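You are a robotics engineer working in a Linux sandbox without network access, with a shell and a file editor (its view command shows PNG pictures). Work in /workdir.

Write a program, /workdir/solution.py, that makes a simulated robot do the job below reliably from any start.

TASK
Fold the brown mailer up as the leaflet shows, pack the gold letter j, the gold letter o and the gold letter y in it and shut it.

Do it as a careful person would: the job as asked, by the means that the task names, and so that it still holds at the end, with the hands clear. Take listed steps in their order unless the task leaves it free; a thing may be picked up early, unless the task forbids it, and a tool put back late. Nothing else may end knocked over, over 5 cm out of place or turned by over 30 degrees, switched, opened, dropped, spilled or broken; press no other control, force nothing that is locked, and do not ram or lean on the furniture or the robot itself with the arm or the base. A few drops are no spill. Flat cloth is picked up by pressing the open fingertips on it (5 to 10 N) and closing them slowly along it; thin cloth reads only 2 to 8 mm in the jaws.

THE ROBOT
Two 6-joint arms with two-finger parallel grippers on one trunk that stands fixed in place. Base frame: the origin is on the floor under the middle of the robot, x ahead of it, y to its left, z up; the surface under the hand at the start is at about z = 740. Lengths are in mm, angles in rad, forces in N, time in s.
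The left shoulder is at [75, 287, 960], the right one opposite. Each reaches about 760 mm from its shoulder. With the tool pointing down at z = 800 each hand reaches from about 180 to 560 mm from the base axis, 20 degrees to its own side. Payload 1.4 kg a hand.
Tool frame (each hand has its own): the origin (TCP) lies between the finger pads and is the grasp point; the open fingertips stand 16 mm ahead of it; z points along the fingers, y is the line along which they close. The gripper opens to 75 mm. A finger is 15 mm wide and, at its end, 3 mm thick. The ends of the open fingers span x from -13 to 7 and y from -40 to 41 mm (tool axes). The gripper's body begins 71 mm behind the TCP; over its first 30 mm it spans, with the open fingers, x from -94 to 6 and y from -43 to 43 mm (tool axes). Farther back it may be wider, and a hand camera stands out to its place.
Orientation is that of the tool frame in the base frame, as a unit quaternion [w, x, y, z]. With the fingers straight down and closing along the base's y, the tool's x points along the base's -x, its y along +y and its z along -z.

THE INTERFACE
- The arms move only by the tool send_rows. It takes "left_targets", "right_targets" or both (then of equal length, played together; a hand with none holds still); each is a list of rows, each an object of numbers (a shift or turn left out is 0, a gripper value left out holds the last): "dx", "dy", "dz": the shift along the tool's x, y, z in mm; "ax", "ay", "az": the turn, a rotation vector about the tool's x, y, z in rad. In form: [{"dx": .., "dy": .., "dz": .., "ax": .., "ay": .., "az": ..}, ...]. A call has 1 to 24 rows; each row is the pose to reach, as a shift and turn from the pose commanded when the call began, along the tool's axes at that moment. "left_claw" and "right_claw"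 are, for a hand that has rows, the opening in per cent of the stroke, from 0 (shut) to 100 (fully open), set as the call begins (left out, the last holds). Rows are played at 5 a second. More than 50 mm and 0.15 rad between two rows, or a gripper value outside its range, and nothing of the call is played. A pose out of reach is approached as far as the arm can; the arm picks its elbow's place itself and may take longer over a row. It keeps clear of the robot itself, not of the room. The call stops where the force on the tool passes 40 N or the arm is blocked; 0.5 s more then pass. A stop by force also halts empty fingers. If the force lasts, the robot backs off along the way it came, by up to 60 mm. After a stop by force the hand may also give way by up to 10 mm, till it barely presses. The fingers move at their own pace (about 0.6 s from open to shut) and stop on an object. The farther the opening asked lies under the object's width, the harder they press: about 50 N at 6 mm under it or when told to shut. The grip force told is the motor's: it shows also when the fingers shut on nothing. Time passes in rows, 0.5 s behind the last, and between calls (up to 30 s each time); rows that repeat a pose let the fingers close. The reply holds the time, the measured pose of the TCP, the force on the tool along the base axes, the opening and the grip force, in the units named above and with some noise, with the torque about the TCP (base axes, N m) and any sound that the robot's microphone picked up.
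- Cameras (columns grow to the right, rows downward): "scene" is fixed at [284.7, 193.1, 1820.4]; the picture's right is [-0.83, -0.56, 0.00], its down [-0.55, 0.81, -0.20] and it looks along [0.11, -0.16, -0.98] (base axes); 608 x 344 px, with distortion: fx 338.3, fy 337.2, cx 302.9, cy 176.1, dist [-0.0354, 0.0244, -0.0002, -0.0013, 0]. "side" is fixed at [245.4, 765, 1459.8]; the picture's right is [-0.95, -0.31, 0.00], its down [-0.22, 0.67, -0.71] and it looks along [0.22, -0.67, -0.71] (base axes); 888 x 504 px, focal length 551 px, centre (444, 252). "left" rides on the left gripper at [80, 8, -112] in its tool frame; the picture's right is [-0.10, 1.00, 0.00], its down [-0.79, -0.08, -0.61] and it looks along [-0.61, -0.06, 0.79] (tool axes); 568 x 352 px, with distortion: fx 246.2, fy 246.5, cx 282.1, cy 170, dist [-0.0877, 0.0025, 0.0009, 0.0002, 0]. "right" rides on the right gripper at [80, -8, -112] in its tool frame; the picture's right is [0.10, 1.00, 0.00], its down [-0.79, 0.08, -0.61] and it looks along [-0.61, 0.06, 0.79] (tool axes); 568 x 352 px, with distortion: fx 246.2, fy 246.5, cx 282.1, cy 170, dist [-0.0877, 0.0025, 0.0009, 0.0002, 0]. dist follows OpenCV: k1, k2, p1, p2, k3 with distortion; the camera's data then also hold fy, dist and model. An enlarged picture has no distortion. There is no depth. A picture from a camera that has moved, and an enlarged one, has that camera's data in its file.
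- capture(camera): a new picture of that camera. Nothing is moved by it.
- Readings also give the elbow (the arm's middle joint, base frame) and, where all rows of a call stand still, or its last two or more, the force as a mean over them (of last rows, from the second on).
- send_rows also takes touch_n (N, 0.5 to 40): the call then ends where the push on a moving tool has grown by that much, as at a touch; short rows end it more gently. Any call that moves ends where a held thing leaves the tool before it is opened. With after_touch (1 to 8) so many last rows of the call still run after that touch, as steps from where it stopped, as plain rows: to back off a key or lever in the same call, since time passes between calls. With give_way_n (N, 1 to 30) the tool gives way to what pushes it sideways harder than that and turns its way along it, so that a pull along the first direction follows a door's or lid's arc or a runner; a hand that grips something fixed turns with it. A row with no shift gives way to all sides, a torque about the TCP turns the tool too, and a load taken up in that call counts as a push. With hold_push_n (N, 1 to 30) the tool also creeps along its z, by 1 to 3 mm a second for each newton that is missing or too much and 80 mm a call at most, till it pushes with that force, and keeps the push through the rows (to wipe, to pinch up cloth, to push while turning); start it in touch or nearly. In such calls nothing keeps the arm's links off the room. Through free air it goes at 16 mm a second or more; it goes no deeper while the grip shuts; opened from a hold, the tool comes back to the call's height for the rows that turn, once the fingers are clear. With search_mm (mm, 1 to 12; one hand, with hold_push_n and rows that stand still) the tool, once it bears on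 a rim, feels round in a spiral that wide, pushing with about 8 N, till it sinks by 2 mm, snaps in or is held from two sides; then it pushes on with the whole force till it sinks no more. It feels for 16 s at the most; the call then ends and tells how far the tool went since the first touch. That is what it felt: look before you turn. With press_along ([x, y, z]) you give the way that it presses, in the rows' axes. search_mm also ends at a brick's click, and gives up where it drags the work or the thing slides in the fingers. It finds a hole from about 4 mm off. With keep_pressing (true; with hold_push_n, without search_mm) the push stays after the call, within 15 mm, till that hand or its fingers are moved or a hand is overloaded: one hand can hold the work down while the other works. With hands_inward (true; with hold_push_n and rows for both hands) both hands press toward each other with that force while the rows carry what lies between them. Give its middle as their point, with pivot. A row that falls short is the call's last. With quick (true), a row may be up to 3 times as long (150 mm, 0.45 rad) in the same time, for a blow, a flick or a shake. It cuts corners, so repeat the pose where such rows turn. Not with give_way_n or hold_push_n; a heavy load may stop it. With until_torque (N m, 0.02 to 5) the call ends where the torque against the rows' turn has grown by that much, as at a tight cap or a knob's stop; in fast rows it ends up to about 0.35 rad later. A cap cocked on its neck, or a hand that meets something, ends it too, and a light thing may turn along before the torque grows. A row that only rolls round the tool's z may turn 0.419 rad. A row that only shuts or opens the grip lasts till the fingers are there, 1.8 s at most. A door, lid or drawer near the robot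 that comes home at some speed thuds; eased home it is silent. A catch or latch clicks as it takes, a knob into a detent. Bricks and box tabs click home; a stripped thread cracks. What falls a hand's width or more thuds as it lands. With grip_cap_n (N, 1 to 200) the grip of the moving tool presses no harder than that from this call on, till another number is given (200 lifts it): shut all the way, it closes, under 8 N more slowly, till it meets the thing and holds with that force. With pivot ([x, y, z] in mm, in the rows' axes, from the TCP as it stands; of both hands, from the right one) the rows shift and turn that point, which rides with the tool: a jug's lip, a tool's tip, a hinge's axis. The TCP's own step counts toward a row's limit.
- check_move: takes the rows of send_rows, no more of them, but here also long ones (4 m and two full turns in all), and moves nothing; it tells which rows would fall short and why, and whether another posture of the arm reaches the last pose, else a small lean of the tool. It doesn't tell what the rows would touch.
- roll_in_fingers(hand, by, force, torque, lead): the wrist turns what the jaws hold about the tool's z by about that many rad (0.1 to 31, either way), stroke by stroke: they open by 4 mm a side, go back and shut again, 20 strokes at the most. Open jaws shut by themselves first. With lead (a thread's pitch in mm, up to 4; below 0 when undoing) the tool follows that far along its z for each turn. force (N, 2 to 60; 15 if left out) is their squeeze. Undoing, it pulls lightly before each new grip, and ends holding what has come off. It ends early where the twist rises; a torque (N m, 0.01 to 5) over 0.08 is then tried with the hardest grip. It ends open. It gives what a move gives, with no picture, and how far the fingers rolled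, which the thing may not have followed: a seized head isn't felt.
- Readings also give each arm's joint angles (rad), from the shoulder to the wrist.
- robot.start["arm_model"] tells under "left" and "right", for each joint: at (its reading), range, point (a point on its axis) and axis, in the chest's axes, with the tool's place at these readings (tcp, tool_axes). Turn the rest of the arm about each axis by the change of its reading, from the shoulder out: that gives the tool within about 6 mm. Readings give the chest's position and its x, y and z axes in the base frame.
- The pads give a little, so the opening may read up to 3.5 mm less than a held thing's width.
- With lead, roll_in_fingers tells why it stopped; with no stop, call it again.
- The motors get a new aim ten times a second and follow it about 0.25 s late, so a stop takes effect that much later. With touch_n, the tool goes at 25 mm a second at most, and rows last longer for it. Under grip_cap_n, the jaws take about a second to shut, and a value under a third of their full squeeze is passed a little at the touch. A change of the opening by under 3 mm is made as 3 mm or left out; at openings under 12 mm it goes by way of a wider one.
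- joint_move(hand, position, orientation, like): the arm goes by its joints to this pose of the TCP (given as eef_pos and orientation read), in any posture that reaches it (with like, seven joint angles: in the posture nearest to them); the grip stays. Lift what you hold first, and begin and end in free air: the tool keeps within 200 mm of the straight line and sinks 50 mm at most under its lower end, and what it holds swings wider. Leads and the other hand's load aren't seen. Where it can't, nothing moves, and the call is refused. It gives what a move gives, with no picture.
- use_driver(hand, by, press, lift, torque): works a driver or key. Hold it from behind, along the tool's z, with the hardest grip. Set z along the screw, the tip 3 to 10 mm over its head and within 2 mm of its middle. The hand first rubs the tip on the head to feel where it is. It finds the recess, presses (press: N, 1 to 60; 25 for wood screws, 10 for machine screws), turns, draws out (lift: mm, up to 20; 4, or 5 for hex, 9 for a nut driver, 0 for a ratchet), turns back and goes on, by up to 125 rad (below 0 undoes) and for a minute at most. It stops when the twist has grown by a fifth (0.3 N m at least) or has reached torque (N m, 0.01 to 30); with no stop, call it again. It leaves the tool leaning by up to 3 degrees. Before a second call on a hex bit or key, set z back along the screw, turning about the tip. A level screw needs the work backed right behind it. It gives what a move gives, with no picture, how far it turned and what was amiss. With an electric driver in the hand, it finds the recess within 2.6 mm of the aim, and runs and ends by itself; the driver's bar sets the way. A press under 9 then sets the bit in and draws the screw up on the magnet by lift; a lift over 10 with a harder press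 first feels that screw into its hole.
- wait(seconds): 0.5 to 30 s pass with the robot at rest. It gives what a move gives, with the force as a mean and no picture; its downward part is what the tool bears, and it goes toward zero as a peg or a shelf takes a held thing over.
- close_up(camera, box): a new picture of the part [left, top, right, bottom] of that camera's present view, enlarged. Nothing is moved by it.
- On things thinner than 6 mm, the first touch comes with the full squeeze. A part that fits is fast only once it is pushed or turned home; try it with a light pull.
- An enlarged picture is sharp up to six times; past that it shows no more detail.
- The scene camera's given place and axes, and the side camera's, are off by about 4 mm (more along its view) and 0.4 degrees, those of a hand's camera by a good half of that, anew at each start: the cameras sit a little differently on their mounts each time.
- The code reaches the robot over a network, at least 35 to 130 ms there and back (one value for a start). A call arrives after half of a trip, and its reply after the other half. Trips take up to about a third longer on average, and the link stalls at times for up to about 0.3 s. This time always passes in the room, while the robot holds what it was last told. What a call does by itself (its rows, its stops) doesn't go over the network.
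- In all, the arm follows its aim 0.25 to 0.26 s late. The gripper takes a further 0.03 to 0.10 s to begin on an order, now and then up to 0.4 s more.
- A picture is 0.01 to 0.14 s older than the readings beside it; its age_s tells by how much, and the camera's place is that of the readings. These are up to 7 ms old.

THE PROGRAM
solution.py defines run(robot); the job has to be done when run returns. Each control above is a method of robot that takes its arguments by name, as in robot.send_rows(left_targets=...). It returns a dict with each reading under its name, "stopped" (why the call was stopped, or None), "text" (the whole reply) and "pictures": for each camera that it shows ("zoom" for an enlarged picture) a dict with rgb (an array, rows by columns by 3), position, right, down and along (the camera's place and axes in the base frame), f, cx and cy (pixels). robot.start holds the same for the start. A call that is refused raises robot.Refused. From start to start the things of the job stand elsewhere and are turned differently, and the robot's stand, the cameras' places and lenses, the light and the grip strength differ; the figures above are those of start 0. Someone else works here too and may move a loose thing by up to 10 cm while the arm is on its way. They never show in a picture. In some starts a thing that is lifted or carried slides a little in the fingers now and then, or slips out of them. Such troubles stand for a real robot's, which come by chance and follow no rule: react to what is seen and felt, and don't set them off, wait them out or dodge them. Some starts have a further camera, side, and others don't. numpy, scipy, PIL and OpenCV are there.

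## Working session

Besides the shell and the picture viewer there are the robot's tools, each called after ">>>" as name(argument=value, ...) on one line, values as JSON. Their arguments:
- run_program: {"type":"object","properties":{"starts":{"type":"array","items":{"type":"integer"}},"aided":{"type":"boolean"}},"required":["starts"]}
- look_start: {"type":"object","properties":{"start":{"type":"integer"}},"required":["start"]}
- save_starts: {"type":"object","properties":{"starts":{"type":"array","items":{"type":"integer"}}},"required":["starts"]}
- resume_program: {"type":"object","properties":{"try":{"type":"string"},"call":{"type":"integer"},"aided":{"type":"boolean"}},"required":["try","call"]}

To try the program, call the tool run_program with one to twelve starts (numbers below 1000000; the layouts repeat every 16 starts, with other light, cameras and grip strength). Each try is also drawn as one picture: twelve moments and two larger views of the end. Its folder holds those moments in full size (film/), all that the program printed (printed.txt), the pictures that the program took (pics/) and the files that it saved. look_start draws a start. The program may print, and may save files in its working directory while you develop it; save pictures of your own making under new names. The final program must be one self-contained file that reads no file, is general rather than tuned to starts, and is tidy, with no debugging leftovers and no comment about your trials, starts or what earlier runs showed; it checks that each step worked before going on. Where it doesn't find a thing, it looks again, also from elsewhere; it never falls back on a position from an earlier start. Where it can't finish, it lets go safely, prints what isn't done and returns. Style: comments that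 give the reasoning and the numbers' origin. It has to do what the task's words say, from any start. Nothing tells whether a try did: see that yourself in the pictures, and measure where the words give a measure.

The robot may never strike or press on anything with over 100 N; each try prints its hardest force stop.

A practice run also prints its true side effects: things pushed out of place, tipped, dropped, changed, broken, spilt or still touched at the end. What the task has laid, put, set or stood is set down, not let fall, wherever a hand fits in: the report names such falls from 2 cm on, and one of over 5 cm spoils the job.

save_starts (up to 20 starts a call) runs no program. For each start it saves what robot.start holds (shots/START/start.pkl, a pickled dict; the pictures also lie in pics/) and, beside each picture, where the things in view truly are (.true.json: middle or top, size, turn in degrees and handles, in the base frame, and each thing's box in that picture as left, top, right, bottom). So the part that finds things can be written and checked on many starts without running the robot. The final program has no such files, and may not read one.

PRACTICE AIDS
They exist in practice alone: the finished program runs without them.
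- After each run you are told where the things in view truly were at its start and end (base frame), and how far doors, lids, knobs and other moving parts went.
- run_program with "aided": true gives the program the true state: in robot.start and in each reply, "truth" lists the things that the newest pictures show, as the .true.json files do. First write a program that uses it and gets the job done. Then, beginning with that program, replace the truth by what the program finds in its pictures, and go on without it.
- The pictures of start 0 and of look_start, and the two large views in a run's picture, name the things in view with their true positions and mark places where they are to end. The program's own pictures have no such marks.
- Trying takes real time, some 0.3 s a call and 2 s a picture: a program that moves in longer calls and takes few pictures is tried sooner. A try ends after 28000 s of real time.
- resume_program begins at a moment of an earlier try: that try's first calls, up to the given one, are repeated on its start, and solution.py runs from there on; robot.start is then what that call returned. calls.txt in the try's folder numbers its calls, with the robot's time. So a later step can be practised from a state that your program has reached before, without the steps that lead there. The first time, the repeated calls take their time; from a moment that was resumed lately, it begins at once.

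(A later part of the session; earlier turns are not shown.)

```bash
cd /workdir/dev; cat k1_geom.py k2_model.py k3_vision.py
```

```text
import contextlib
import itertools
import re

import numpy as np
import cv2
from scipy.ndimage import map_coordinates
from scipy.optimize import least_squares
from scipy.spatial import cKDTree
from scipy.spatial.transform import Rotation

TABLE = 740.0          # height of the table top
DEG = np.pi / 180


# --------------------------------------------------------------------------
# Poses are 4 x 4 matrices, in mm.
# --------------------------------------------------------------------------

def rot(vector):
    angle = float(np.linalg.norm(vector))
    if angle < 1e-12:
        return np.eye(3)
    x, y, z = np.asarray(vector, float) / angle
    k = np.array([[0, -z, y], [z, 0, -x], [-y, x, 0]])
    return np.eye(3) + np.sin(angle) * k + (1 - np.cos(angle)) * k @ k


def rx(a):
    return np.array([[1, 0, 0], [0, np.cos(a), -np.sin(a)], [0, np.sin(a), np.cos(a)]])


def ry(a):
    return np.array([[np.cos(a), 0, np.sin(a)], [0, 1, 0], [-np.sin(a), 0, np.cos(a)]])


def rz(a):
    return np.array([[np.cos(a), -np.sin(a), 0], [np.sin(a), np.cos(a), 0], [0, 0, 1]])


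def rotvec(matrix):
    return Rotation.from_matrix(matrix).as_rotvec()


def unit(vector):
    vector = np.asarray(vector, float)
    return vector / np.linalg.norm(vector)


def pose(position=(0, 0, 0), matrix=None):
    result = np.eye(4)
    result[:3, 3] = position
    if matrix is not None:
        result[:3, :3] = matrix
    return result


def inv(t):
    return pose(-t[:3, :3].T @ t[:3, 3], t[:3, :3].T)


def apply(t, points):
    return np.asarray(points, float) @ t[:3, :3].T + t[:3, 3]


def twist(x):
    return pose(x[:3], rot(x[3:]))


def untwist(t):
    return np.r_[t[:3, 3], rotvec(t[:3, :3])]


def shifted(t, offset):
    return pose(offset) @ t


def between(a, b, share):
    turn = rotvec(a[:3, :3].T @ b[:3, :3])
    return pose(a[:3, 3] + share * (b[:3, 3] - a[:3, 3]), a[:3, :3] @ rot(share * turn))


def gap(a, b, radius=100):
    """How far two poses are apart, at most, for a point within radius of their origin."""
    step = untwist(inv(a) @ b)
    return np.linalg.norm(step[:3]) + radius * np.linalg.norm(step[3:])


def hinge(point, axis, angle):
    matrix = rot(np.asarray(axis, float) * angle)
    return pose(np.asarray(point, float) - matrix @ point, matrix)


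def from_quaternion(q):
    return Rotation.from_quat([q[1], q[2], q[3], q[0]]).as_matrix()


def to_quaternion(matrix):
    x, y, z, w = Rotation.from_matrix(matrix).as_quat()
    return [float(w), float(x), float(y), float(z)]


# --------------------------------------------------------------------------
# The arm.  Lengths and ranges are those of robot.start["arm_model"].
# Joints: swing, shoulder, elbow, wrist pitch, wrist yaw, roll, with the signs
# made alike for both arms.  side is +1 for the left and -1 for the right.
# --------------------------------------------------------------------------

UPPER_ARM, FOREARM, FOREARM_KINK, WRIST_LINK = 264.0, 252.2, 0.2402, 74.0
WRIST_TO_TCP = np.array([44.0, 0.0, 166.4])
JOINT_LOW = np.array([-2.5, -1.53, 0.24, -1.535, -1.535, -2.059])
JOINT_HIGH = np.array([2.5, 2.05, 3.05, 1.535, 1.535, 2.059])


def arm_root(side):
    return np.array([60.0, 300.0 * side, 960.0])


def arm_points(side, q):
    """Shoulder, elbow, wrist pitch joint, wrist centre, and the tool's pose."""
    swing = rz(q[0])
    angles = (q[1], q[1] + q[2] - FOREARM_KINK, q[1] + q[2] + q[3])
    points = [arm_root(side) + 20 * swing[:, 0]]
    for length, angle in zip((UPPER_ARM, FOREARM, WRIST_LINK), angles):
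        points.append(points[-1] + length * (swing @ [np.sin(angle), 0, np.cos(angle)]))
    matrix = swing @ ry(angles[2]) @ rx(q[4]) @ rz(q[5])
    return points, pose(points[-1] + matrix @ WRIST_TO_TCP, matrix)


def forward(side, q):
    return arm_points(side, q)[1]


def inverse(side, tool):
    """Joint angles for a tool pose, and how far (rad) they are inside their ranges."""
    wrist = tool[:3, 3] - tool[:3, :3] @ WRIST_TO_TCP - arm_root(side)
    swing = np.arctan2(wrist[1], wrist[0])
    local = rz(-swing) @ tool[:3, :3]
    pitch = np.arctan2(local[0, 2], local[2, 2]) % (2 * np.pi)
    yaw = -np.arcsin(np.clip(local[1, 2], -1, 1))
    roll = np.arctan2(local[1, 0], local[1, 1])
    out = np.hypot(wrist[0], wrist[1]) - 20 - WRIST_LINK * np.sin(pitch)
    up = wrist[2] - WRIST_LINK * np.cos(pitch)
    span = np.hypot(out, up)
    bend = np.arccos(np.clip((span ** 2 - UPPER_ARM ** 2 - FOREARM ** 2) / (2 * UPPER_ARM * FOREARM), -1, 1))
    shoulder = np.arctan2(out, up) - np.arctan2(FOREARM * np.sin(bend), UPPER_ARM + FOREARM * np.cos(bend))
    elbow = bend + FOREARM_KINK
    q = np.array([swing, shoulder, elbow, pitch - shoulder - elbow, yaw, roll])
    stretch = (UPPER_ARM + FOREARM - span) / 150
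    return q, min((q - JOINT_LOW).min(), (JOINT_HIGH - q).min(), stretch)


def read_joints(reply, hand, side):
    q = reply[hand + "_joint angles"]
    return np.array([-side * q[0], q[1], q[3], q[4], -side * (q[5] - np.pi / 2), -side * q[6]])
from k1_geom import *  # DEV

# --------------------------------------------------------------------------
# The mailer.  Its frame has the origin on the table under the middle of the
# floor, u toward the lid, v to the left.  The figures were measured on
# enlarged pictures of the flat blank; the creases lie in the card's mid-plane.
# --------------------------------------------------------------------------

CARD = 3.0
WALL_U, WALL_HEIGHT = 61.5, 74.5          # creases of the front and back wall
EAR_V, EAR_END = 95.0, 152.3
SIDE_V, RIM_V, INNER_V, SIDE_END = 98.3, 173.3, 180.1, 252.5
LID_U, TUCK_U, TUCK_END = 136.0, 256.0, 324.7
WING_V, WING_END = 86.0, 152.0


def mirrored(half):
    return half + [(u, -v) for u, v in reversed(half)]


def make_panels():
    """name: (parent, a point of the crease, its axis, corners when flat)."""
    panels = {
        "floor": (None, None, None, mirrored([(-WALL_U, SIDE_V), (WALL_U, SIDE_V)])),
        "front": ("floor", (-WALL_U, 0), (0, 1),
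                  mirrored([(-127.3, 5), (-131, 8.7), (-LID_U, 10), (-LID_U, EAR_V), (-WALL_U, EAR_V)])),
        "back": ("floor", (WALL_U, 0), (0, -1), mirrored([(WALL_U, EAR_V), (LID_U, EAR_V)])),
        "lid": ("back", (LID_U, 0), (0, -1), mirrored([(LID_U, WING_V), (TUCK_U, WING_V)])),
        "tuck": ("lid", (TUCK_U, 0), (0, -1),
                 mirrored([(TUCK_U, 82), (304.7, 82), (312.4, 80.5), (318.8, 76.1), (323.2, 69.7), (TUCK_END, 62)])),
    }
    ear = [(134, EAR_V), (132, 127.7), (118, EAR_END), (68.3, EAR_END), (64.3, 148.3), (64.3, EAR_V)]
    wing = [(139, WING_V), (142, 103), (150, 118), (160, 129.5), (170, 139), (189, WING_END), (225.7, WING_END),
            (249.4, WING_V)]
    inner = [(58.3, INNER_V), (55.7, SIDE_END), (44, SIDE_END), (42.5, 255.7), (22, 255.7), (20.5, SIDE_END)]
    for s in (1, -1):
        for name, parent, crease, corners in (
                ("front ear", "front", EAR_V, [(-u, v) for u, v in ear]),
                ("back ear", "back", EAR_V, ear),
                ("wing", "lid", WING_V, wing),
                ("outer", "floor", SIDE_V, [(-62.5, SIDE_V), (-62.5, RIM_V), (62.5, RIM_V), (62.5, SIDE_V)]),
                ("rim", ("outer", s), RIM_V, [(-58.5, RIM_V), (-58.3, INNER_V), (58.3, INNER_V), (58.5, RIM_V)]),
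                ("inner", ("rim", s), INNER_V,
                 inner + [(-u, v) for u, v in reversed(inner)])):
            panels[name, s] = (parent, (0, s * crease), (s, 0), [(u, s * v) for u, v in corners])
    return panels


PANELS = make_panels()


def panel_poses(angles):
    """Where each panel has gone from its flat place, for crease angles in degrees."""
    poses = {"floor": np.eye(4)}
    for name, (parent, point, axis, _) in PANELS.items():
        if parent is not None:
            poses[name] = poses[parent] @ hinge(np.array([*point, CARD / 2]), (*axis, 0), angles.get(name, 0) * DEG)
    return poses


def card_clearance(points, angles):
    """Least distance of points to the panels that are off the table, each taken as a rectangle."""
    least = np.inf
    for name, place in panel_poses(angles).items():
        if not np.allclose(place, np.eye(4)):
            corners, local = np.array(PANELS[name][3]), apply(inv(place), points)
            beyond = np.maximum([*corners.min(0), 0] - local, local - [*corners.max(0), CARD])
            least = min(least, np.linalg.norm(np.maximum(beyond, 0), axis=1).min())
    return least


def panel_edge(corners):
    """Points every 5 mm round a panel, and the edge's direction there (zero within 3 mm of a corner)."""
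    corners = np.c_[corners, np.zeros(len(corners))]
    points, directions = [], []
    for a, b in zip(corners, np.roll(corners, -1, 0)):
        length = np.linalg.norm(b - a)
        steps = np.linspace(3, length - 3, int(length / 5)) if length > 10 else []
        points += [a] + [a + s * unit(b - a) for s in steps]
        directions += [np.zeros(3)] + [unit(b - a)] * len(steps)
    return np.array(points), np.array(directions)


EDGES = {name: panel_edge(panel[3]) for name, panel in PANELS.items()}


def edge_points(box, angles):
    """For each panel, the points of its edge on its lower and on its upper face."""
    return [apply(box @ place, EDGES[name][0] + [[[0, 0, 0]], [[0, 0, CARD]]])
            for name, place in panel_poses(angles).items()]


def edge_directions(box, angles):
    return np.concatenate([EDGES[name][1] @ (box @ place)[:3, :3].T for name, place in panel_poses(angles).items()])


def station(x, y, degrees):
    return pose([x, y, TABLE], rz(degrees * DEG))


def heading_of(place):
    return np.degrees(np.arctan2(place[1, 0], place[0, 0]))
from k2_model import *  # DEV

# --------------------------------------------------------------------------
# Pictures.  Colours are told by the logarithm of red over blue, which shadows
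# do not change: 0 on the grey table, about 0.45 on card, over 1 on gold.
# --------------------------------------------------------------------------


def camera_pose(picture):
    left, _, right = np.linalg.svd(np.array([picture["right"], picture["down"], picture["along"]], float).T)
    return pose(picture["position"], left @ right)


def sample(layer, at, outside=0.0):
    return map_coordinates(layer, np.moveaxis(at, -1, 0)[::-1], order=1, cval=outside, output=float)


class Photo:
    def __init__(self, picture, camera):
        self.picture, self.camera = picture, camera
        red, green, blue = np.moveaxis(picture["rgb"].astype(np.float32) + 8, 2, 0)
        hue, leaf = np.log(red / blue), np.log(green / np.sqrt(red * blue))
        # The cameras' colour casts are smaller than the card's hue, so the table can be told and made grey.
        table = (green > 60) & (np.abs(hue - 0.05) < 0.25) & (np.abs(leaf) < 0.15)
        cast = np.median(hue[table]) if table.sum() > 500 else 0.05
        self.brown, self.grey = red - blue * np.exp(cast), (red + green + blue) / 3
        hue, leaf = cv2.blur(hue - cast, (2, 2)), cv2.blur(leaf, (2, 2))
        self.card = np.clip((hue - 0.12) / 0.16, 0, 1)
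        self.gold = np.clip((hue - 0.7) / 0.25, 0, 1) * np.clip((leaf - 0.1) / 0.1, 0, 1)
        self.clear = np.ones(red.shape, np.uint8)      # 0 where the robot is in the way

    def pixels(self, points):
        seen, lens = apply(inv(self.camera), points), self.picture
        x, y = np.moveaxis(seen[..., :2] / np.maximum(seen[..., 2:], 10), -1, 0)
        if lens.get("dist") is not None:
            k1, k2, p1, p2, k3 = lens["dist"]
            r2 = np.minimum(x * x + y * y, 2.8)        # the lens model folds back far outside the picture
            k = 1 + k1 * r2 + k2 * r2 ** 2 + k3 * r2 ** 3
            x, y = x * k + 2 * p1 * x * y + p2 * (r2 + 2 * x * x), y * k + p1 * (r2 + 2 * y * y) + 2 * p2 * x * y
        return np.stack([lens["cx"] + lens["f"] * x, lens["cy"] + lens.get("fy", lens["f"]) * y], -1)

    def hide(self, parts):
        for points in parts:
            cv2.fillConvexPoly(self.clear, cv2.convexHull(self.pixels(points).astype(np.int32)), 0)

    def shape(self, box, angles):
        """The mailer's silhouette."""
        mask = np.zeros_like(self.clear)
        for faces in edge_points(box, angles):
            for face in self.pixels(faces):
                cv2.fillPoly(mask, [np.round(face * 8).astype(np.int32)], 1, shift=3)
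        return mask

    def evidence(self):
        """Above zero where there is card, below where there is none, zero where that cannot be seen."""
        return (2 * self.card - 1) * self.clear


def level_grid(centre, half, step):
    """Points of a level square; columns run along x, rows along y."""
    ticks = np.arange(-round(half / step), round(half / step) + 1) * step
    return centre + np.stack(np.broadcast_arrays(ticks[None], ticks[:, None], 0), -1)


def search_mailer(photo, box, angles, radius, turns):
    """The place within radius of box, turned by one of turns (degrees), where the silhouette best covers card.
    Both are laid out on the table's plane in cells of 4 mm."""
    seen = sample(photo.evidence(), photo.pixels(level_grid(box[:3, 3], 400 + radius, 4))).astype(np.float32)
    eye, best = photo.camera[:3, 3], (-np.inf, box)
    for turn in turns:
        trial = box @ pose(matrix=rz(turn * DEG))
        shape = np.zeros((201, 201), np.float32)
        for faces in edge_points(trial, angles):
            cast = eye + (faces[1] - eye) * (eye[2] - TABLE) / (eye[2] - faces[1][:, 2:])
            cv2.fillPoly(shape, [np.round((cast - trial[:3, 3])[:, :2] / 4 + 100).astype(np.int32)], 1)
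        # Card in a border of 20 mm counts against a place, or any brown furniture would fit.
        scores = cv2.matchTemplate(seen, 2 * shape - cv2.dilate(shape, np.ones((11, 11))), cv2.TM_CCORR)
        _, score, _, cell = cv2.minMaxLoc(scores)
        if score > best[0]:
            best = score, shifted(trial, [*(np.array(cell) - len(scores) // 2) * 4, 0])
    return best[1]


def rim_of(photo, box, angles):
    """The edge points that lie on the silhouette in plain view: face, number, pixel and outward direction."""
    points, directions = np.concatenate(edge_points(box, angles), 1), edge_directions(box, angles)
    at = photo.pixels(points)
    along = photo.pixels(points[0] + directions) - at[0]
    length = np.linalg.norm(along, axis=1)
    numbers = np.tile(np.flatnonzero(length > 0.3 * np.median(length[length > 0])), 2)      # not seen end on
    across = along[numbers][:, ::-1] * [1, -1] / length[numbers, None] * np.repeat([1, -1], len(numbers) // 2)[:, None]
    faces = ((at[:, numbers] * across).sum(2)).argmax(0)
    at, shape = at[faces, numbers], photo.shape(box, angles)
    keep = np.all([sample(shape, at + k * across) < 0.3 for k in (2, 4.5, 7)]
                  + [sample(photo.clear, at + k * across) > 0.9 for k in (-6, 6)], 0)
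    return faces[keep], numbers[keep], at[keep], across[keep]


def find_edges(photo, at, across, reach):
    """Seek the step from card to table within reach pixels across each rim point.  Gives its offset, or nan.
    The wider the search, the broader a band of card it asks for, to pass over other things' brown edges."""
    band = max(8, reach)       # in half pixels
    steps = np.arange(-2 * reach - band, 2 * reach + band + 1) / 2
    lines = at[:, None] + across[:, None] * steps[:, None]
    brown, grey, clear = (np.mean([sample(layer, lines + k * across[:, None, ::-1] * [1, -1]) for k in (-1, 0, 1)], 0)
                          for layer in (photo.brown, photo.grey, photo.clear))
    hue = np.where(clear > 0.9, np.clip(brown / (grey + 1), 0, 0.45), np.nan)
    windows = np.lib.stride_tricks.sliding_window_view(hue, 2 * band + 1, axis=1)
    drop = np.nan_to_num(windows[..., 1:band - 2].mean(2) - windows[..., band + 3:-1].mean(2))
    best = np.argmax(drop - 0.002 * np.abs(steps[band:-band]), 1)
    rows, near = np.arange(len(at))[:, None], best[:, None] + band + np.arange(-8, 9)
    weight = np.maximum(-np.diff(brown[rows, near]), 0) ** 2 + 1e-9
    offset = (weight * (steps[near[:, 1:]] - 0.25)).sum(1) / weight.sum(1)
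    return np.where(drop[rows[:, 0], best] > 0.18, offset, np.nan)


IN_PLACE = np.array([2.5, 2.5, 0.1, 1e-4, 1e-4, 0.03])   # how far the mailer's pose may be off: mm and rad
ON_TABLE = np.array([20, 20, 0.1, 1e-4, 1e-4, 0.3])
IN_SCENE = np.array([40, 40, 6, 0.007, 0.007, 0.3])      # with the stated errors of the scene camera
IN_HAND = np.array([50, 50, 50, 0.3, 0.3, 0.3])


class Fit:
    """The mailer's pose and crease angles that fit a photo's edges.  Of so many rim points, a share is met."""

    def __init__(self, photo, box, angles, spread, play=None):
        play = play or {}      # by how many degrees some panels may be off their angles
        scale = np.r_[spread, list(play.values())]

        def state(x):
            moved = x * scale
            return box @ twist(moved[:6]), {**angles, **{n: angles.get(n, 0) + a for n, a in zip(play, moved[6:])}}

        x = np.zeros(len(scale))
        for reach in (24, 14, 7, 4, 3)[int(spread[0] < 10):]:
            faces, numbers, at, across = rim_of(photo, *state(x))
            offset = find_edges(photo, at, across, reach)
            good = np.isfinite(offset)
            found = (at * across).sum(1) + offset

            def misfit(x):
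                points = np.concatenate(edge_points(*state(x)), 1)[faces[good], numbers[good]]
                off = ((photo.pixels(points) * across[good]).sum(1) - found[good]) / max(reach / 6, 0.6)
                return np.r_[np.sign(off) * np.sqrt(np.log1p(off ** 2)), x]      # stray edges count little

            fit = least_squares(misfit, x, max_nfev=8, ftol=1e-3, x_scale="jac")
            x = fit.x
        self.box, self.angles = state(x)
        self.points = len(at)
        self.share = (np.abs(fit.fun[:-len(x)]) < 1.4).sum() / max(self.points, 30)
        self.information = (fit.jac.T @ fit.jac / np.outer(scale, scale))[:6, :6]


def panel_angle(photo, box, angles, name, trials):
    """The one of trials at which the panel explains most card; where nothing tells, the nearest to angles."""
    evidence = photo.evidence()
    return max(trials, key=lambda angle: (evidence * photo.shape(box, {**angles, name: angle})).sum()
               - 0.5 * abs(angle - angles.get(name, 0)))
```

```bash
cd /workdir/dev; cat k4_arm.py k5_letters.py k6_work.py
```

```text
from k3_vision import *  # DEV

# --------------------------------------------------------------------------
# Where a hand truly is.  The motors' readings are off by an offset in each
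# joint, a shift and tilt of the arm's root and some sag under the hand's
# weight; the camera also sits a little off on its mount.
# --------------------------------------------------------------------------

#                      joint offsets (rad)                    root (mm, rad)       sag (rad / N m)
ERROR_MEAN = np.r_[0, 0, 0, 0, 0, 0, 0, 0, 0, 0, -0.015, 0.006, 0.011, 0.010, np.zeros(6)]
ERROR_SPREAD = np.r_[0.012, 0.012, 0.03, 0.06, 0.03, 0.04, 15, 5, 4, 0.008, 0.008, 0.005, 0.005, 0.005,
                     2.5, 2.5, 2.5, 0.004, 0.004, 0.004]


def sag_torques(side, q):
    """Gravity's torque (N m) on elbow, wrist pitch and wrist yaw, from rough link masses."""
    points, tool = arm_points(side, q)
    pitch_axis = rz(q[0])[:, 1]
    yaw_axis = rz(q[0]) @ ry(q[1] + q[2] + q[3])[:, 0]
    masses = [((points[1] + points[2]) / 2, 0.85), ((points[2] + points[3]) / 2, 0.46),
              (apply(tool, [-44, 0, -131]), 0.35), (apply(tool, [-40, 0, -95]), 0.55)]
    return np.array([sum(-9.81e-3 * kg * (axis[0] * (at - joint)[1] - axis[1] * (at - joint)[0])
                         for at, kg in masses[k:])
                     for k, (axis, joint) in enumerate(zip((pitch_axis, pitch_axis, yaw_axis), points[1:]))])


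def true_tool(side, errors, read):
    q = inverse(side, read)[0]
    bent = q + errors[:6]
    bent[2:5] += errors[11:14] * sag_torques(side, q)
    root = pose(arm_root(side))
    return root @ twist(np.r_[errors[6:11], 0]) @ inv(root) @ forward(side, bent) @ inv(forward(side, q)) @ read


STIFFNESS = np.array([85.0, 85.0, 80.0, 12.0, 12.0, 11.0])      # N m / rad, from give against felt force


def pressed(side, tool, force, point):
    """The pose to command so that the soft arm, held at tool, pushes with force (N) at point."""
    q = inverse(side, tool)[0]
    here = forward(side, q)
    local = apply(inv(here), point)
    torques = np.array([(apply(forward(side, q + 1e-5 * step), local) - point) @ force / 1e-2 for step in np.eye(6)])
    give = torques / STIFFNESS
    lead = untwist(inv(here) @ forward(side, q + give))
    # An arm that is about 100 mm or 0.3 rad short of its command counts as blocked: at long reach press less.
    give /= max(1, np.linalg.norm(lead[:3]) / 88, np.linalg.norm(lead[3:]) / 0.26)
    return forward(side, q + give) @ inv(here) @ tool


class Arm:
    def __init__(self, hand, start):
        self.hand, self.side = hand, 1 if hand == "left" else -1
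        self.errors = ERROR_MEAN.copy()
        self.sightings = []
        self.adrift = True                 # whether the commanded pose is known only roughly
        self.take(start)
        self.command = self.read.copy()
        self.mount = inv(self.read) @ camera_pose(start["pictures"][hand])

    def take(self, reply):
        self.read = pose(reply[self.hand + "_eef_pos"], from_quaternion(reply[self.hand + "_orientation"]))
        self.force = np.array(reply[self.hand + "_wrist_force"], float)
        self.width = reply[self.hand + "_width"]

    @property
    def tool(self):
        return true_tool(self.side, self.errors, self.read)

    @property
    def aim(self):
        return true_tool(self.side, self.errors, self.command)

    def reading_for(self, tool):
        read = tool
        for _ in range(4):
            read = twist(untwist(tool @ inv(true_tool(self.side, self.errors, read)) @ read))
        return read

    def margin(self, tool):
        """Room to the nearest limit: of a joint in rad, or of the beam in units of 150 mm."""
        read = self.reading_for(tool)
        return min(inverse(self.side, read)[1], beam_clearance(self.side, read) / 150)

    def swing_path(self, here, there):
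        """Poses after here up to there, evenly spaced in the joints, so that none is out of range."""
        start, end = (inverse(self.side, self.reading_for(tool))[0] for tool in (here, there))
        shares = np.linspace(0, 1, int(np.abs(end - start).max() / 0.25) + 2)[1:-1]
        return [true_tool(self.side, self.errors, forward(self.side, start + k * (end - start))) for k in shares] + [there]

    def camera(self, picture, errors=None):
        """True pose of the hand's camera when it took the picture."""
        errors = self.errors if errors is None else errors
        return true_tool(self.side, errors, camera_pose(picture) @ inv(self.mount)) @ self.mount @ twist(errors[14:])

    def add_sighting(self, photo, box, fit):
        """Refit the errors to all views of the mailer so far.  It lies at box; the photo shows it as in fit."""
        scatter = np.diag([0.55, 0.55, 0.45, 0.0015, 0.0015, 0.0015]) ** 2      # play in the joints
        weight = np.linalg.cholesky(np.linalg.inv(np.linalg.inv(fit.information) + scatter)).T
        self.sightings.append((photo.picture, box, inv(fit.box) @ photo.camera, weight))

        def misfit(x):
            errors = ERROR_MEAN + x * ERROR_SPREAD
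            return np.concatenate([x] + [weight @ untwist(seen @ inv(self.camera(picture, errors)) @ box)
                                         for picture, box, seen, weight in self.sightings])

        found = least_squares(misfit, (self.errors - ERROR_MEAN) / ERROR_SPREAD, loss="soft_l1", f_scale=2.5,
                              max_nfev=6)
        self.errors = ERROR_MEAN + found.x * ERROR_SPREAD


FINGERTIP = 16.0                       # ahead of the TCP
DOWN = np.diag([-1.0, 1.0, -1.0])      # fingers down, closing along y, camera toward the robot


def attitude(heading, lean=0.0, bank=0.0):
    """Tool axes from degrees: the heading of the fingers' slanted edge, the fingertips' lean
    toward that heading, and their lean to the left of it."""
    return rz(heading * DEG) @ rx(bank * DEG) @ ry(-lean * DEG) @ DOWN


def tip_at(point, axes, x=0.0, y=0.0):
    """The tool's pose that puts the fingertips' point (x, y in tool axes) at a place."""
    return pose(np.asarray(point, float) - axes @ [x, y, FINGERTIP], axes)


def hand_points(opening):
    """Points on the hand's edges (tool axes): fingers, slide, motor, and the camera on its stick."""
    points = []
    for z in np.arange(FINGERTIP, -69, -8.4):
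        thick = max(3 + 0.152 * (FINGERTIP - z), 6.5 - 0.44 * (z + 7))
        slanted = max(-6 - 1.24 * (FINGERTIP - z), -94)
        points += [[x, s * (opening / 2 + y), z] for x in (slanted, slanted / 2, 7) for y in (0, thick) for s in (1, -1)]
    points += [[x, y, -76] for x in (-94, -44, 6) for y in (-45, 0, 45)]
    points += [[-44 + 32 * np.cos(a), 32 * np.sin(a), z] for a in np.arange(8) * np.pi / 4 for z in (-110, -160, -210)]
    points += [[x, y, z] for x in (20, 36, 53, 70, 86, 102) for y in (-20, 20) for z in (-105, -135)]
    return np.array(points)


def finger_parts(tool, opening):
    """Sets of points whose hulls cover the slide and each finger."""
    hand = hand_points(opening)
    _, y, z = hand.T
    return [apply(tool, np.r_[hand[part] + [0, 2, 2], hand[part] + [0, -2, 2]])
            for part in ((z < -55) & (z > -80), (y > 0) & (z > -70), (y < 0) & (z > -70))]


def arm_parts(side, read, tool, opening):
    """Sets of points whose hulls cover the links, the fingers with their slide, the motor, and the camera."""
    ball = np.array([unit(v) for v in itertools.product((-1, 0, 1), repeat=3) if any(v)])
    joints = arm_points(side, inverse(side, read)[0])[0]
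    hand = hand_points(opening)
    groups = (hand[:, 2] > -80, (hand[:, 2] < -70) & (hand[:, 0] < 10), hand[:, 0] > 10)
    return ([np.r_[a + 58 * ball, b + 58 * ball] for a, b in zip(joints, joints[1:] + [apply(tool, [-44, 0, -215])])]
            + [(apply(tool, hand[group])[:, None] + 10 * ball).reshape(-1, 3) for group in groups])


def beam_clearance(side, tool):
    """Distance that the robot's own check leaves between the hand and the beam that carries the arms."""
    balls = np.array([[85, 18 * side, -150, 53], [-6, -45, -49, 57], [-6, 45, -49, 57], [-55, 13 * side, -59, 113]])
    at = apply(tool, balls[:, :3])
    return (np.hypot(np.maximum(at[:, 0] - 140, 0), np.maximum(np.abs(at[:, 2] - 825) - 25, 0)) - balls[:, 3]).min()


def wrist_clearance(one, other):
    """Distance to spare before the robot's own check stops the two wrists, 135 mm apart."""
    axis = [[-46, 0, z] for z in (-160, -178, -195)]
    return np.linalg.norm(apply(one, axis)[:, None] - apply(other, axis), axis=2).min() - 135


class Unfinished(Exception):
    """A step did not work and cannot be made good."""


class Setback(Exception):
    """A step went wrong, but may be tried again."""


def expect(condition, trouble):
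    if not condition:
        raise Setback(trouble)


def spaced(poses, speed):
    """Rows after the first pose, five a second, at speed (mm/s; 1 rad counts as 160 mm) and within a row's limits."""
    rows = []
    for last, goal in zip(poses, poses[1:]):
        step = untwist(inv(last) @ goal)
        count = int(np.ceil(max(1, np.linalg.norm(step[:3]) / min(speed / 5, 47),
                                np.linalg.norm(step[3:]) / min(speed / 800, 0.14))))
        rows += [between(last, goal, (k + 1) / count) for k in range(count)]
    return rows


class Hands:
    """Moves both arms through true poses; keeps the commanded poses that rows count from."""

    def __init__(self, robot):
        self.robot = robot
        self.left, self.right = Arm("left", robot.start), Arm("right", robot.start)
        self.clicks = self.stops = 0

    def other(self, arm):
        return self.right if arm is self.left else self.left

    def take(self, reply):
        self.left.take(reply)
        self.right.take(reply)
        self.reply = reply  # DEV
        self.clicks += str(reply.get("heard", "")).count("click")
        if reply["stopped"]:
            self.left.command, self.right.command = self.left.read, self.right.read
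        return reply

    def jump(self, arm, tool):
        """By the joints.  Afterwards the commanded pose is known exactly, whatever it was before."""
        read = arm.reading_for(tool)
        try:
            reply = self.robot.joint_move(hand=arm.hand, position=read[:3, 3].tolist(),
                                          orientation=to_quaternion(read[:3, :3]))
        except self.robot.Refused as refusal:
            raise Setback(f"the {arm.hand} arm cannot get there: {refusal}") from refusal
        arm.command, arm.adrift = read, False
        self.take(reply)

    def play(self, arm, rows, **options):
        """One call.  Gives the number of rows that are done with."""
        steps = [untwist(inv(arm.command) @ row).tolist() for row in rows]
        options[arm.hand + "_targets"] = [dict(zip(("dx", "dy", "dz", "ax", "ay", "az"), step)) for step in steps]
        poses, arm.command = [arm.command] + rows, rows[-1]
        reply = self.take(self.robot.send_rows(**options))
        if reply["stopped"]:
            # Card often slips from fingers that only guide it; a grip that matters is checked by its width.
            if "left the tool" not in reply["stopped"]:
                self.stops += 1
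            return int(re.search(r"stopped in row (\d+)", reply["text"]).group(1)) - 1
        short = re.search(r"row (\d+): [^;]*; short by ([\d.]+) mm and ([\d.]+) rad", reply["text"])
        if not short:
            return len(rows)
        # A row that falls short ends the call, somewhere on the way to that row.
        row, missing = int(short[1]), float(short[2]) + 100 * float(short[3])
        arm.command = between(poses[row], poses[row - 1], min(missing / (gap(poses[row], poses[row - 1]) + 1e-6), 1))
        arm.adrift = True
        if missing > 22:
            raise Setback(f"a pose was out of the {arm.hand} arm's reach")
        return row

    def move(self, arm, tools, speed, jaws=None, rest=0, **options):
        """Through true poses at speed (mm/s), with the jaws' opening in mm and so many still rows at the end."""
        rows = [arm.reading_for(tool) for tool in spaced([arm.aim] + tools + tools[-1:] * rest, speed)]
        if jaws is not None:
            options[arm.hand + "_claw"] = float(np.clip(jaws / 0.75, 0, 100))
        other, stops = self.other(arm), self.stops
        while rows:
            push = other.command
            rows[:1] = spaced([arm.command, rows[0]], np.inf if self.stops == stops else 40)
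            rows = rows[self.play(arm, rows[:24], **options):]
            # A stop slackens both arms: the other one takes up its push again.
            if other.command is not push and gap(push, other.read, 0) > 10:
                self.play(other, spaced([other.command, push], 150))
            # One stop may be the jolt of a first touch, and the move goes on slowly.  A second one is an obstacle.
            expect(self.stops < stops + 2, f"the {arm.hand} hand is blocked")
from k4_arm import *  # DEV

# --------------------------------------------------------------------------
# The letters: flat prisms whose strokes have round ends.  Their centre lines
# were measured on enlarged pictures; a letter's frame lies on its underside.
# --------------------------------------------------------------------------

LETTER_THICK, STROKE = 16.0, 7.7


def centre_line(corners):
    return np.concatenate([np.linspace(a, b, int(np.hypot(*np.subtract(a, b)) / 1.2) + 2)
                           for a, b in zip(corners, corners[1:])])


LETTERS = {
    "j": centre_line([(14.3, 20.8), (14.3, -8), (12, -15), (7, -19.5), (0, -20.8), (-7, -19.5), (-12, -15), (-14.3, -9)]),
    "o": centre_line([(14.8 * np.cos(a), 20.8 * np.sin(a)) for a in np.linspace(0, 2 * np.pi, 25)]),
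    "y": centre_line([(0, -20.8), (0, -0.5), (14.8, 20.8), (0, -0.5), (-14.8, 20.8)]),
}
PAD = np.array([-3.5, 0, 8.5])         # middle of the part of a finger that meets a letter (tool axes)


class Letter:
    def __init__(self, name, line, place, score=0.0):
        self.name, self.line, self.place, self.score = name, line, place, score

    def points(self, place=None):
        return apply(self.place if place is None else place, np.pad(self.line[::3], ((0, 0), (0, 1))))


def search_letter(photo, guess, radius, turn):
    """Where, within radius and turn (degrees) of the guess, gold best fills the letter's shape and leaves a border
    of 5 mm free.  A perfect match scores 1.  Only what is gold from underside to top is the letter's footprint."""
    def search(place, radius, step, turns):
        grid = level_grid(place[:3, 3], radius + 36, step)
        gold = np.min([sample(photo.gold, photo.pixels(grid + [0, 0, z])) for z in (0, 8, LETTER_THICK)], 0)
        for heading in heading_of(place) + turns:
            off = cKDTree(guess.line).query((level_grid(0, 36, step) @ rz(heading * DEG))[..., :2])[0] - STROKE
            shape = np.clip(-off / step, -1, 1) * (off < 5)
            scores = cv2.matchTemplate(gold.astype(np.float32), shape.astype(np.float32), cv2.TM_CCORR)
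            _, score, _, cell = cv2.minMaxLoc(scores)
            at = place[:3, 3] + [*(np.array(cell) - len(scores) // 2) * step, 0]
            yield Letter(guess.name, guess.line, pose(at, rz(heading * DEG)), score / shape[shape > 0].sum())

    rough = max(search(guess.place, radius, 2, np.arange(-turn, turn + 1, 12)), key=lambda letter: letter.score)
    return max(search(rough.place, 4, 0.75, np.arange(-10, 11, 2)), key=lambda letter: letter.score)


def read_letters(views, radius, least):
    """The letters that are seen near some spots.  views: (photo, spot).  The best matches take their places first,
    since a j also fits much of an o.  A j may lie on its face."""
    shapes = [*LETTERS.items(), ("j", LETTERS["j"] * [-1, 1])]
    matches = [search_letter(photo, Letter(name, line, pose(spot)), radius, 180)
               for photo, spot in views for name, line in shapes]
    found = {}
    for letter in sorted(matches, key=lambda letter: -letter.score):
        if letter.score > least and all(gap(letter.place, other.place, 0) > 20 for other in found.values()):
            found.setdefault(letter.name, letter)
    return found


def letter_grips(letter):
    """(cost, frame, width) of grips from outside; the jaws close along the frame's y.
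    A grip is good if the pads meet square faces, also when they are 4 mm off."""
    grips = []
    for turn in range(0, 180, 15):
        along, across = (letter.line @ rz(turn * DEG)[:2, :2]).T

        def contacts(at):
            past_pad = np.maximum(np.abs(along - at) - 10, 0)
            bulge = np.where(past_pad < STROKE, np.sqrt(np.abs(STROKE ** 2 - past_pad ** 2)), -np.inf)
            low, high = np.argmin(across - bulge), np.argmax(across + bulge)
            return across[low] - bulge[low], across[high] + bulge[high], max(past_pad[[low, high]]) / STROKE

        found = []
        for at in np.arange(along.min() + 2, along.max() - 1, 2.0):
            low, high, slant = np.array([contacts(at + off) for off in (0, -4, 4)]).T
            if slant[0] < 0.3 and slant.max() < 0.6 and np.ptp(high - low) < 5:
                width = high[0] - low[0]
                frame = pose(matrix=rz(turn * DEG)) @ pose([at, (low[0] + high[0]) / 2, 0])
                found.append((2 * slant.mean() + abs(at) / 60 + max(width - 45, 0) / 25, frame, width))
        for narrow in (True, False):
            grips += sorted((g for g in found if (g[2] < 30) == narrow), key=lambda g: g[0])[:1]
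    return grips


def wall_clearance(points):
    """Least distance of points (mailer's frame; last but one axis) to the standing walls, lid and wings."""
    points = np.abs(points) * [0, 1, 0] + points * [1, 0, 1]
    slabs = (([-63, 0, 0], [-60, 100, 78]), ([-63, 90, 0], [63, 100, 78]), ([60, 0, 0], [63, 90, 266]),
             ([60, 0, 78], [63, WING_END, 192]))
    return np.min([np.linalg.norm(np.maximum(np.maximum(low - points, points - high), 0), axis=-1).min(-1)
                   for low, high in slabs], 0)


def gap_to(points, others):
    """Least level distance from points (last but one axis) to the strokes of other letters."""
    if not others:
        return np.full(points.shape[:-2], 50.0)
    distance = cKDTree(np.concatenate(others)[:, :2]).query(points[..., :2])[0]
    return distance.min(-1) - STROKE


def pad_at(frame, lean, height=LETTER_THICK / 2 + 2):
    axes = attitude(0, lean)
    return frame @ pose([0, 0, height] - axes @ PAD, axes)


def backed_off(tool, distance):
    return tool @ pose([0, 0, -distance])


def pick_choices(arm, letter, box, others):
    """(cost, frame on the letter, width, lean) of the ways in which the arm can take a letter, best first."""
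    choices = []
    for cost, grip, width in letter_grips(letter):
        points = hand_points(min(width + 22, 75))
        for frame in (grip, grip @ pose(matrix=rz(np.pi))):
            for lean in (5, 15, 25, 33, 40, 46):
                tool = pad_at(letter.place @ frame, lean)
                if inverse(arm.side, tool)[1] < 0:
                    continue
                room = min(arm.margin(t) for t in (tool, backed_off(tool, 95)))
                placed = apply(tool, points)
                free = min(gap_to(placed[placed[:, 2] < letter.place[2, 3] + LETTER_THICK + 3], others),
                           *(wall_clearance(apply(inv(box) @ backed_off(tool, d), points)) - 6 for d in (0, 50, 95)))
                if room > 0.02 and free > 2:
                    choices.append((cost + abs(lean - 25) / 30 + max(0.15 - room, 0) * 10 + max(8 - free, 0) / 4,
                                    frame, width, lean))
    return sorted(choices, key=lambda choice: choice[0])


def place_choice(arm, letter, frame, width, lean, box, slot, packed):
    """(cost, tool, the letter's pose) in the mailer's frame for setting a held letter down near v = slot.
    It stays 12 mm off the walls, where wings and tuck come down.  The fingers are thick at their roots,
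    so near a side wall they have to lean toward it; the letter then settles by up to a centimetre."""
    spots = np.array([(u, v, CARD) for u in range(-36, 37, 6) for v in slot + np.arange(-32, 33, 4)])
    points = hand_points(width + 10)
    held = inv(pad_at(frame, lean))
    rim = np.concatenate([letter.points(held @ pose(STROKE * rz(a)[:, 0])) for a in np.arange(6) * np.pi / 3])
    best = (np.inf, None, None)
    for heading in range(-105, 106, 15):
        lying = pose(matrix=rz(heading * DEG)) @ inv(frame)
        strokes = letter.points(lying) + spots[:, None]
        inside = np.min([strokes[..., 0] + 60, 66 - strokes[..., 0], 90 - np.abs(strokes[..., 1])], 0).min(1) - STROKE
        cost = (np.maximum(13 - inside, 0) / 2 + np.maximum(5 - gap_to(strokes, packed) + STROKE, 0) / 3
                + ((lying[1, 3] + spots[:, 1] - slot) / 7) ** 2)
        good = np.argsort(cost)[:50]
        for tilt, bank in itertools.product((0, -8, 8, -16, 16), (0, 9, 17, 25) if slot else (0, -9, 9)):
            axes = attitude(heading, lean + tilt, bank * np.sign(slot + 1))
            tool = pose(-axes @ PAD, axes)
            tool[2, 3] -= apply(tool, np.r_[rim, points[:12]])[:, 2].min()
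            slanted = (tilt ** 2 + bank ** 2) / 20 ** 2
            if cost[good[0]] + slanted > best[0] or inverse(arm.side, box @ shifted(tool, [0, slot, 0]))[1] < -0.2:
                continue
            hand = apply(tool, points) + spots[good, None]
            low = hand[:, hand[0, :, 2] < CARD + LETTER_THICK + 3]
            total = (cost[good] + slanted + np.maximum(14 - wall_clearance(hand), 0) ** 2 / 16
                     + np.maximum(3 - gap_to(low, packed), 0) / 3)
            for k in np.argsort(total)[:8]:
                if total[k] >= best[0]:
                    break
                there = shifted(tool, spots[good[k]])
                room = min(inverse(arm.side, box @ shifted(there, [0, 0, z]))[1] for z in (0, 100))
                price = total[k] + max(0.2 - room, 0) * 12
                if room > 0.08 and price < best[0]:
                    best = (price, there, shifted(lying, spots[good[k]]))
    return best
from k5_letters import *  # DEV

U, V = np.array([1.0, 0, 0]), np.array([0, 1.0, 0])


def up(tool, height):
    return shifted(tool, [0, 0, height])


def crease_turn(name, degrees):
    """The motion that turns a panel about its crease, with its parent lying flat."""
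    _, point, axis, _ = PANELS[name]
    return hinge(np.array([*point, CARD / 2]), (*axis, 0), degrees * DEG)


def lid_places(lid, tuck):
    """Poses of the lid and the tuck on the folded box."""
    places = panel_poses({"back": 90, "lid": lid, "tuck": tuck})
    return places["lid"], places["tuck"]


def parking_place(arm):
    return pose([170, 540 * arm.side, 1000], attitude(50 * arm.side))


class Moving:
    """Motions of the hands, given in the mailer's frame."""

    def __init__(self, robot):
        self.robot, self.hands = robot, Hands(robot)
        self.left, self.right = self.hands.left, self.hands.right
        self.box = station(400, 50, 0)     # the middle of the table, till the mailer has been found
        self.angles = {}                   # of the creases that have been folded, in degrees
        self.note = lambda *a, **k: None  # DEV

    def go(self, arm, tools, speed=100.0, jaws=None, **options):
        tools = tools if isinstance(tools, list) else [tools]
        self.hands.move(arm, [self.box @ tool for tool in tools], speed, jaws, **options)

    def where(self, arm):
        return inv(self.box) @ arm.tool

    def bearing(self, arm, tool, newtons, point=None, sideways=(0, 0, 0)):
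        """The pose to command so that the hand stays at tool and bears down with that force."""
        tool = self.box @ tool
        point = apply(tool, [0, 0, FINGERTIP]) if point is None else apply(self.box, point)
        return inv(self.box) @ pressed(arm.side, tool, newtons * self.box[:3, :3] @ (np.array([0, 0, -1]) + sideways), point)

    def clearance(self, arm, tool, opening, load):
        """Distance from the hand at tool to the raised panels and to the other hand."""
        other = self.hands.other(arm)
        points = apply(tool, np.r_[hand_points(opening), load])
        to_hand = cKDTree(apply(self.where(other), hand_points(other.width))).query(points)[0].min() - 6
        return min(card_clearance(points, self.angles), to_hand, points[:, 2].min(),
                   wrist_clearance(tool, self.where(other)) + 10)

    def travel(self, arm, tool, jaws=None, load=np.zeros((0, 3)), speed=220):
        """Through free air, by the first of some ways round that keeps the hand 15 mm off everything,
        or, near the ends, no closer than it is there.  The jaws shut on leaving, or open on arrival."""
        start = inv(self.box) @ arm.aim
        ends = [(end[:3, 3], self.clearance(arm, end, arm.width, load) - 3) for end in (start, tool)]

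        def spare(place):
            wanted = min(15, *(room + 0.15 * np.linalg.norm(place[:3, 3] - at) for at, room in ends))
            return self.clearance(arm, place, arm.width, load) - wanted

        detours = [(0, 0, 0), (0, 0, 40), (0, 80, 0), (0, 0, 90), (0, 100, 50), (-60, 0, 50), (0, 190, 0), (-60, 130, 60),
                   (0, 0, 150), (0, 190, 90), (-60, 260, 40)]
        offsets = [np.multiply(detour, [1, arm.side, 1]) for detour in detours]
        ways = []
        for i, k in sorted(itertools.product(range(len(offsets)), repeat=2), key=sum):
            stops = [self.box @ t for t in (start, shifted(start, offsets[i]), shifted(tool, offsets[k]), tool)]
            if min(arm.margin(stop) for stop in stops[1:3]) < min(0.03, arm.margin(stops[0]), arm.margin(stops[3])):
                continue
            path = stops[:2] + arm.swing_path(*stops[1:3]) + stops[3:]
            ways.append((min(spare(inv(self.box) @ between(a, b, share)) for a, b in zip(path, path[1:])
                             for share in np.linspace(0, 1, int(np.linalg.norm(a[:3, 3] - b[:3, 3]) / 14) + 2)[1:]), path))
            if ways[-1][0] >= 0:
                break
        room, path = max(ways, key=lambda way: way[0])
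        self.note("travel", room=room, a=ends[0][1], b=ends[1][1], tried=len(ways))  # DEV
        shutting = jaws is not None and jaws < arm.width
        self.hands.move(arm, path[1:], speed, **({"jaws": jaws, "grip_cap_n": 200} if shutting else {}))
        if arm.adrift:
            self.hands.jump(arm, path[-1])
        if jaws is not None and not shutting:
            self.go(arm, tool, jaws=jaws, grip_cap_n=200)

    def park(self, *arms):
        """Beside the table, where the scene camera sees past the arm."""
        for arm in arms:
            if gap(arm.aim, parking_place(arm)) > 40:
                self.travel(arm, inv(self.box) @ parking_place(arm))

    def lift_off(self, arm, height=90):
        """Straight up.  Where that is beyond the wrist's travel, the fingers lean away from the shoulder."""
        here = self.where(arm)
        goal, axis = up(here, height), unit(np.cross(here[:3, 3] - apply(inv(self.box), arm_root(arm.side)), [0, 0, 1]))

        def plan(lean):
            return [hinge(goal[:3, 3], axis, lean * DEG) @ goal]

        self.go(arm, [up(here, 4)] + plan(self.choose(arm, (0, 6, 12, 18, 26, 34), plan, 0.03)), 150)

    def retreat(self):
        """Ease every push, let go, and rise over the flaps, which may spring up to 160 mm, before going aside."""
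        for arm in (self.left, self.right):
            if gap(arm.aim, parking_place(arm)) > 40:
                with contextlib.suppress(Setback):
                    self.go(arm, self.where(arm), 60)
                    self.go(arm, self.where(arm), jaws=arm.width + 20 * (arm.width > 1), grip_cap_n=200, rest=2)
                    self.lift_off(arm, max(200 - self.where(arm)[2, 3], 50))
        for arm in (self.left, self.right):
            try:
                self.park(arm)
            except Setback:
                self.hands.jump(arm, parking_place(arm))

    def choose(self, arm, choices, plan, enough=0.15):
        """The first choice whose poses all leave the arm some room, or else the one that leaves most."""
        other = self.hands.other(arm).aim
        best = (-np.inf, None)
        for choice in choices:
            room = min(min(arm.margin(self.box @ tool), wrist_clearance(self.box @ tool, other) / 150)
                       for tool in plan(choice))
            best = max(best, (room, choice), key=lambda entry: entry[0])
            if room > enough:
                break
        return best[1]
```

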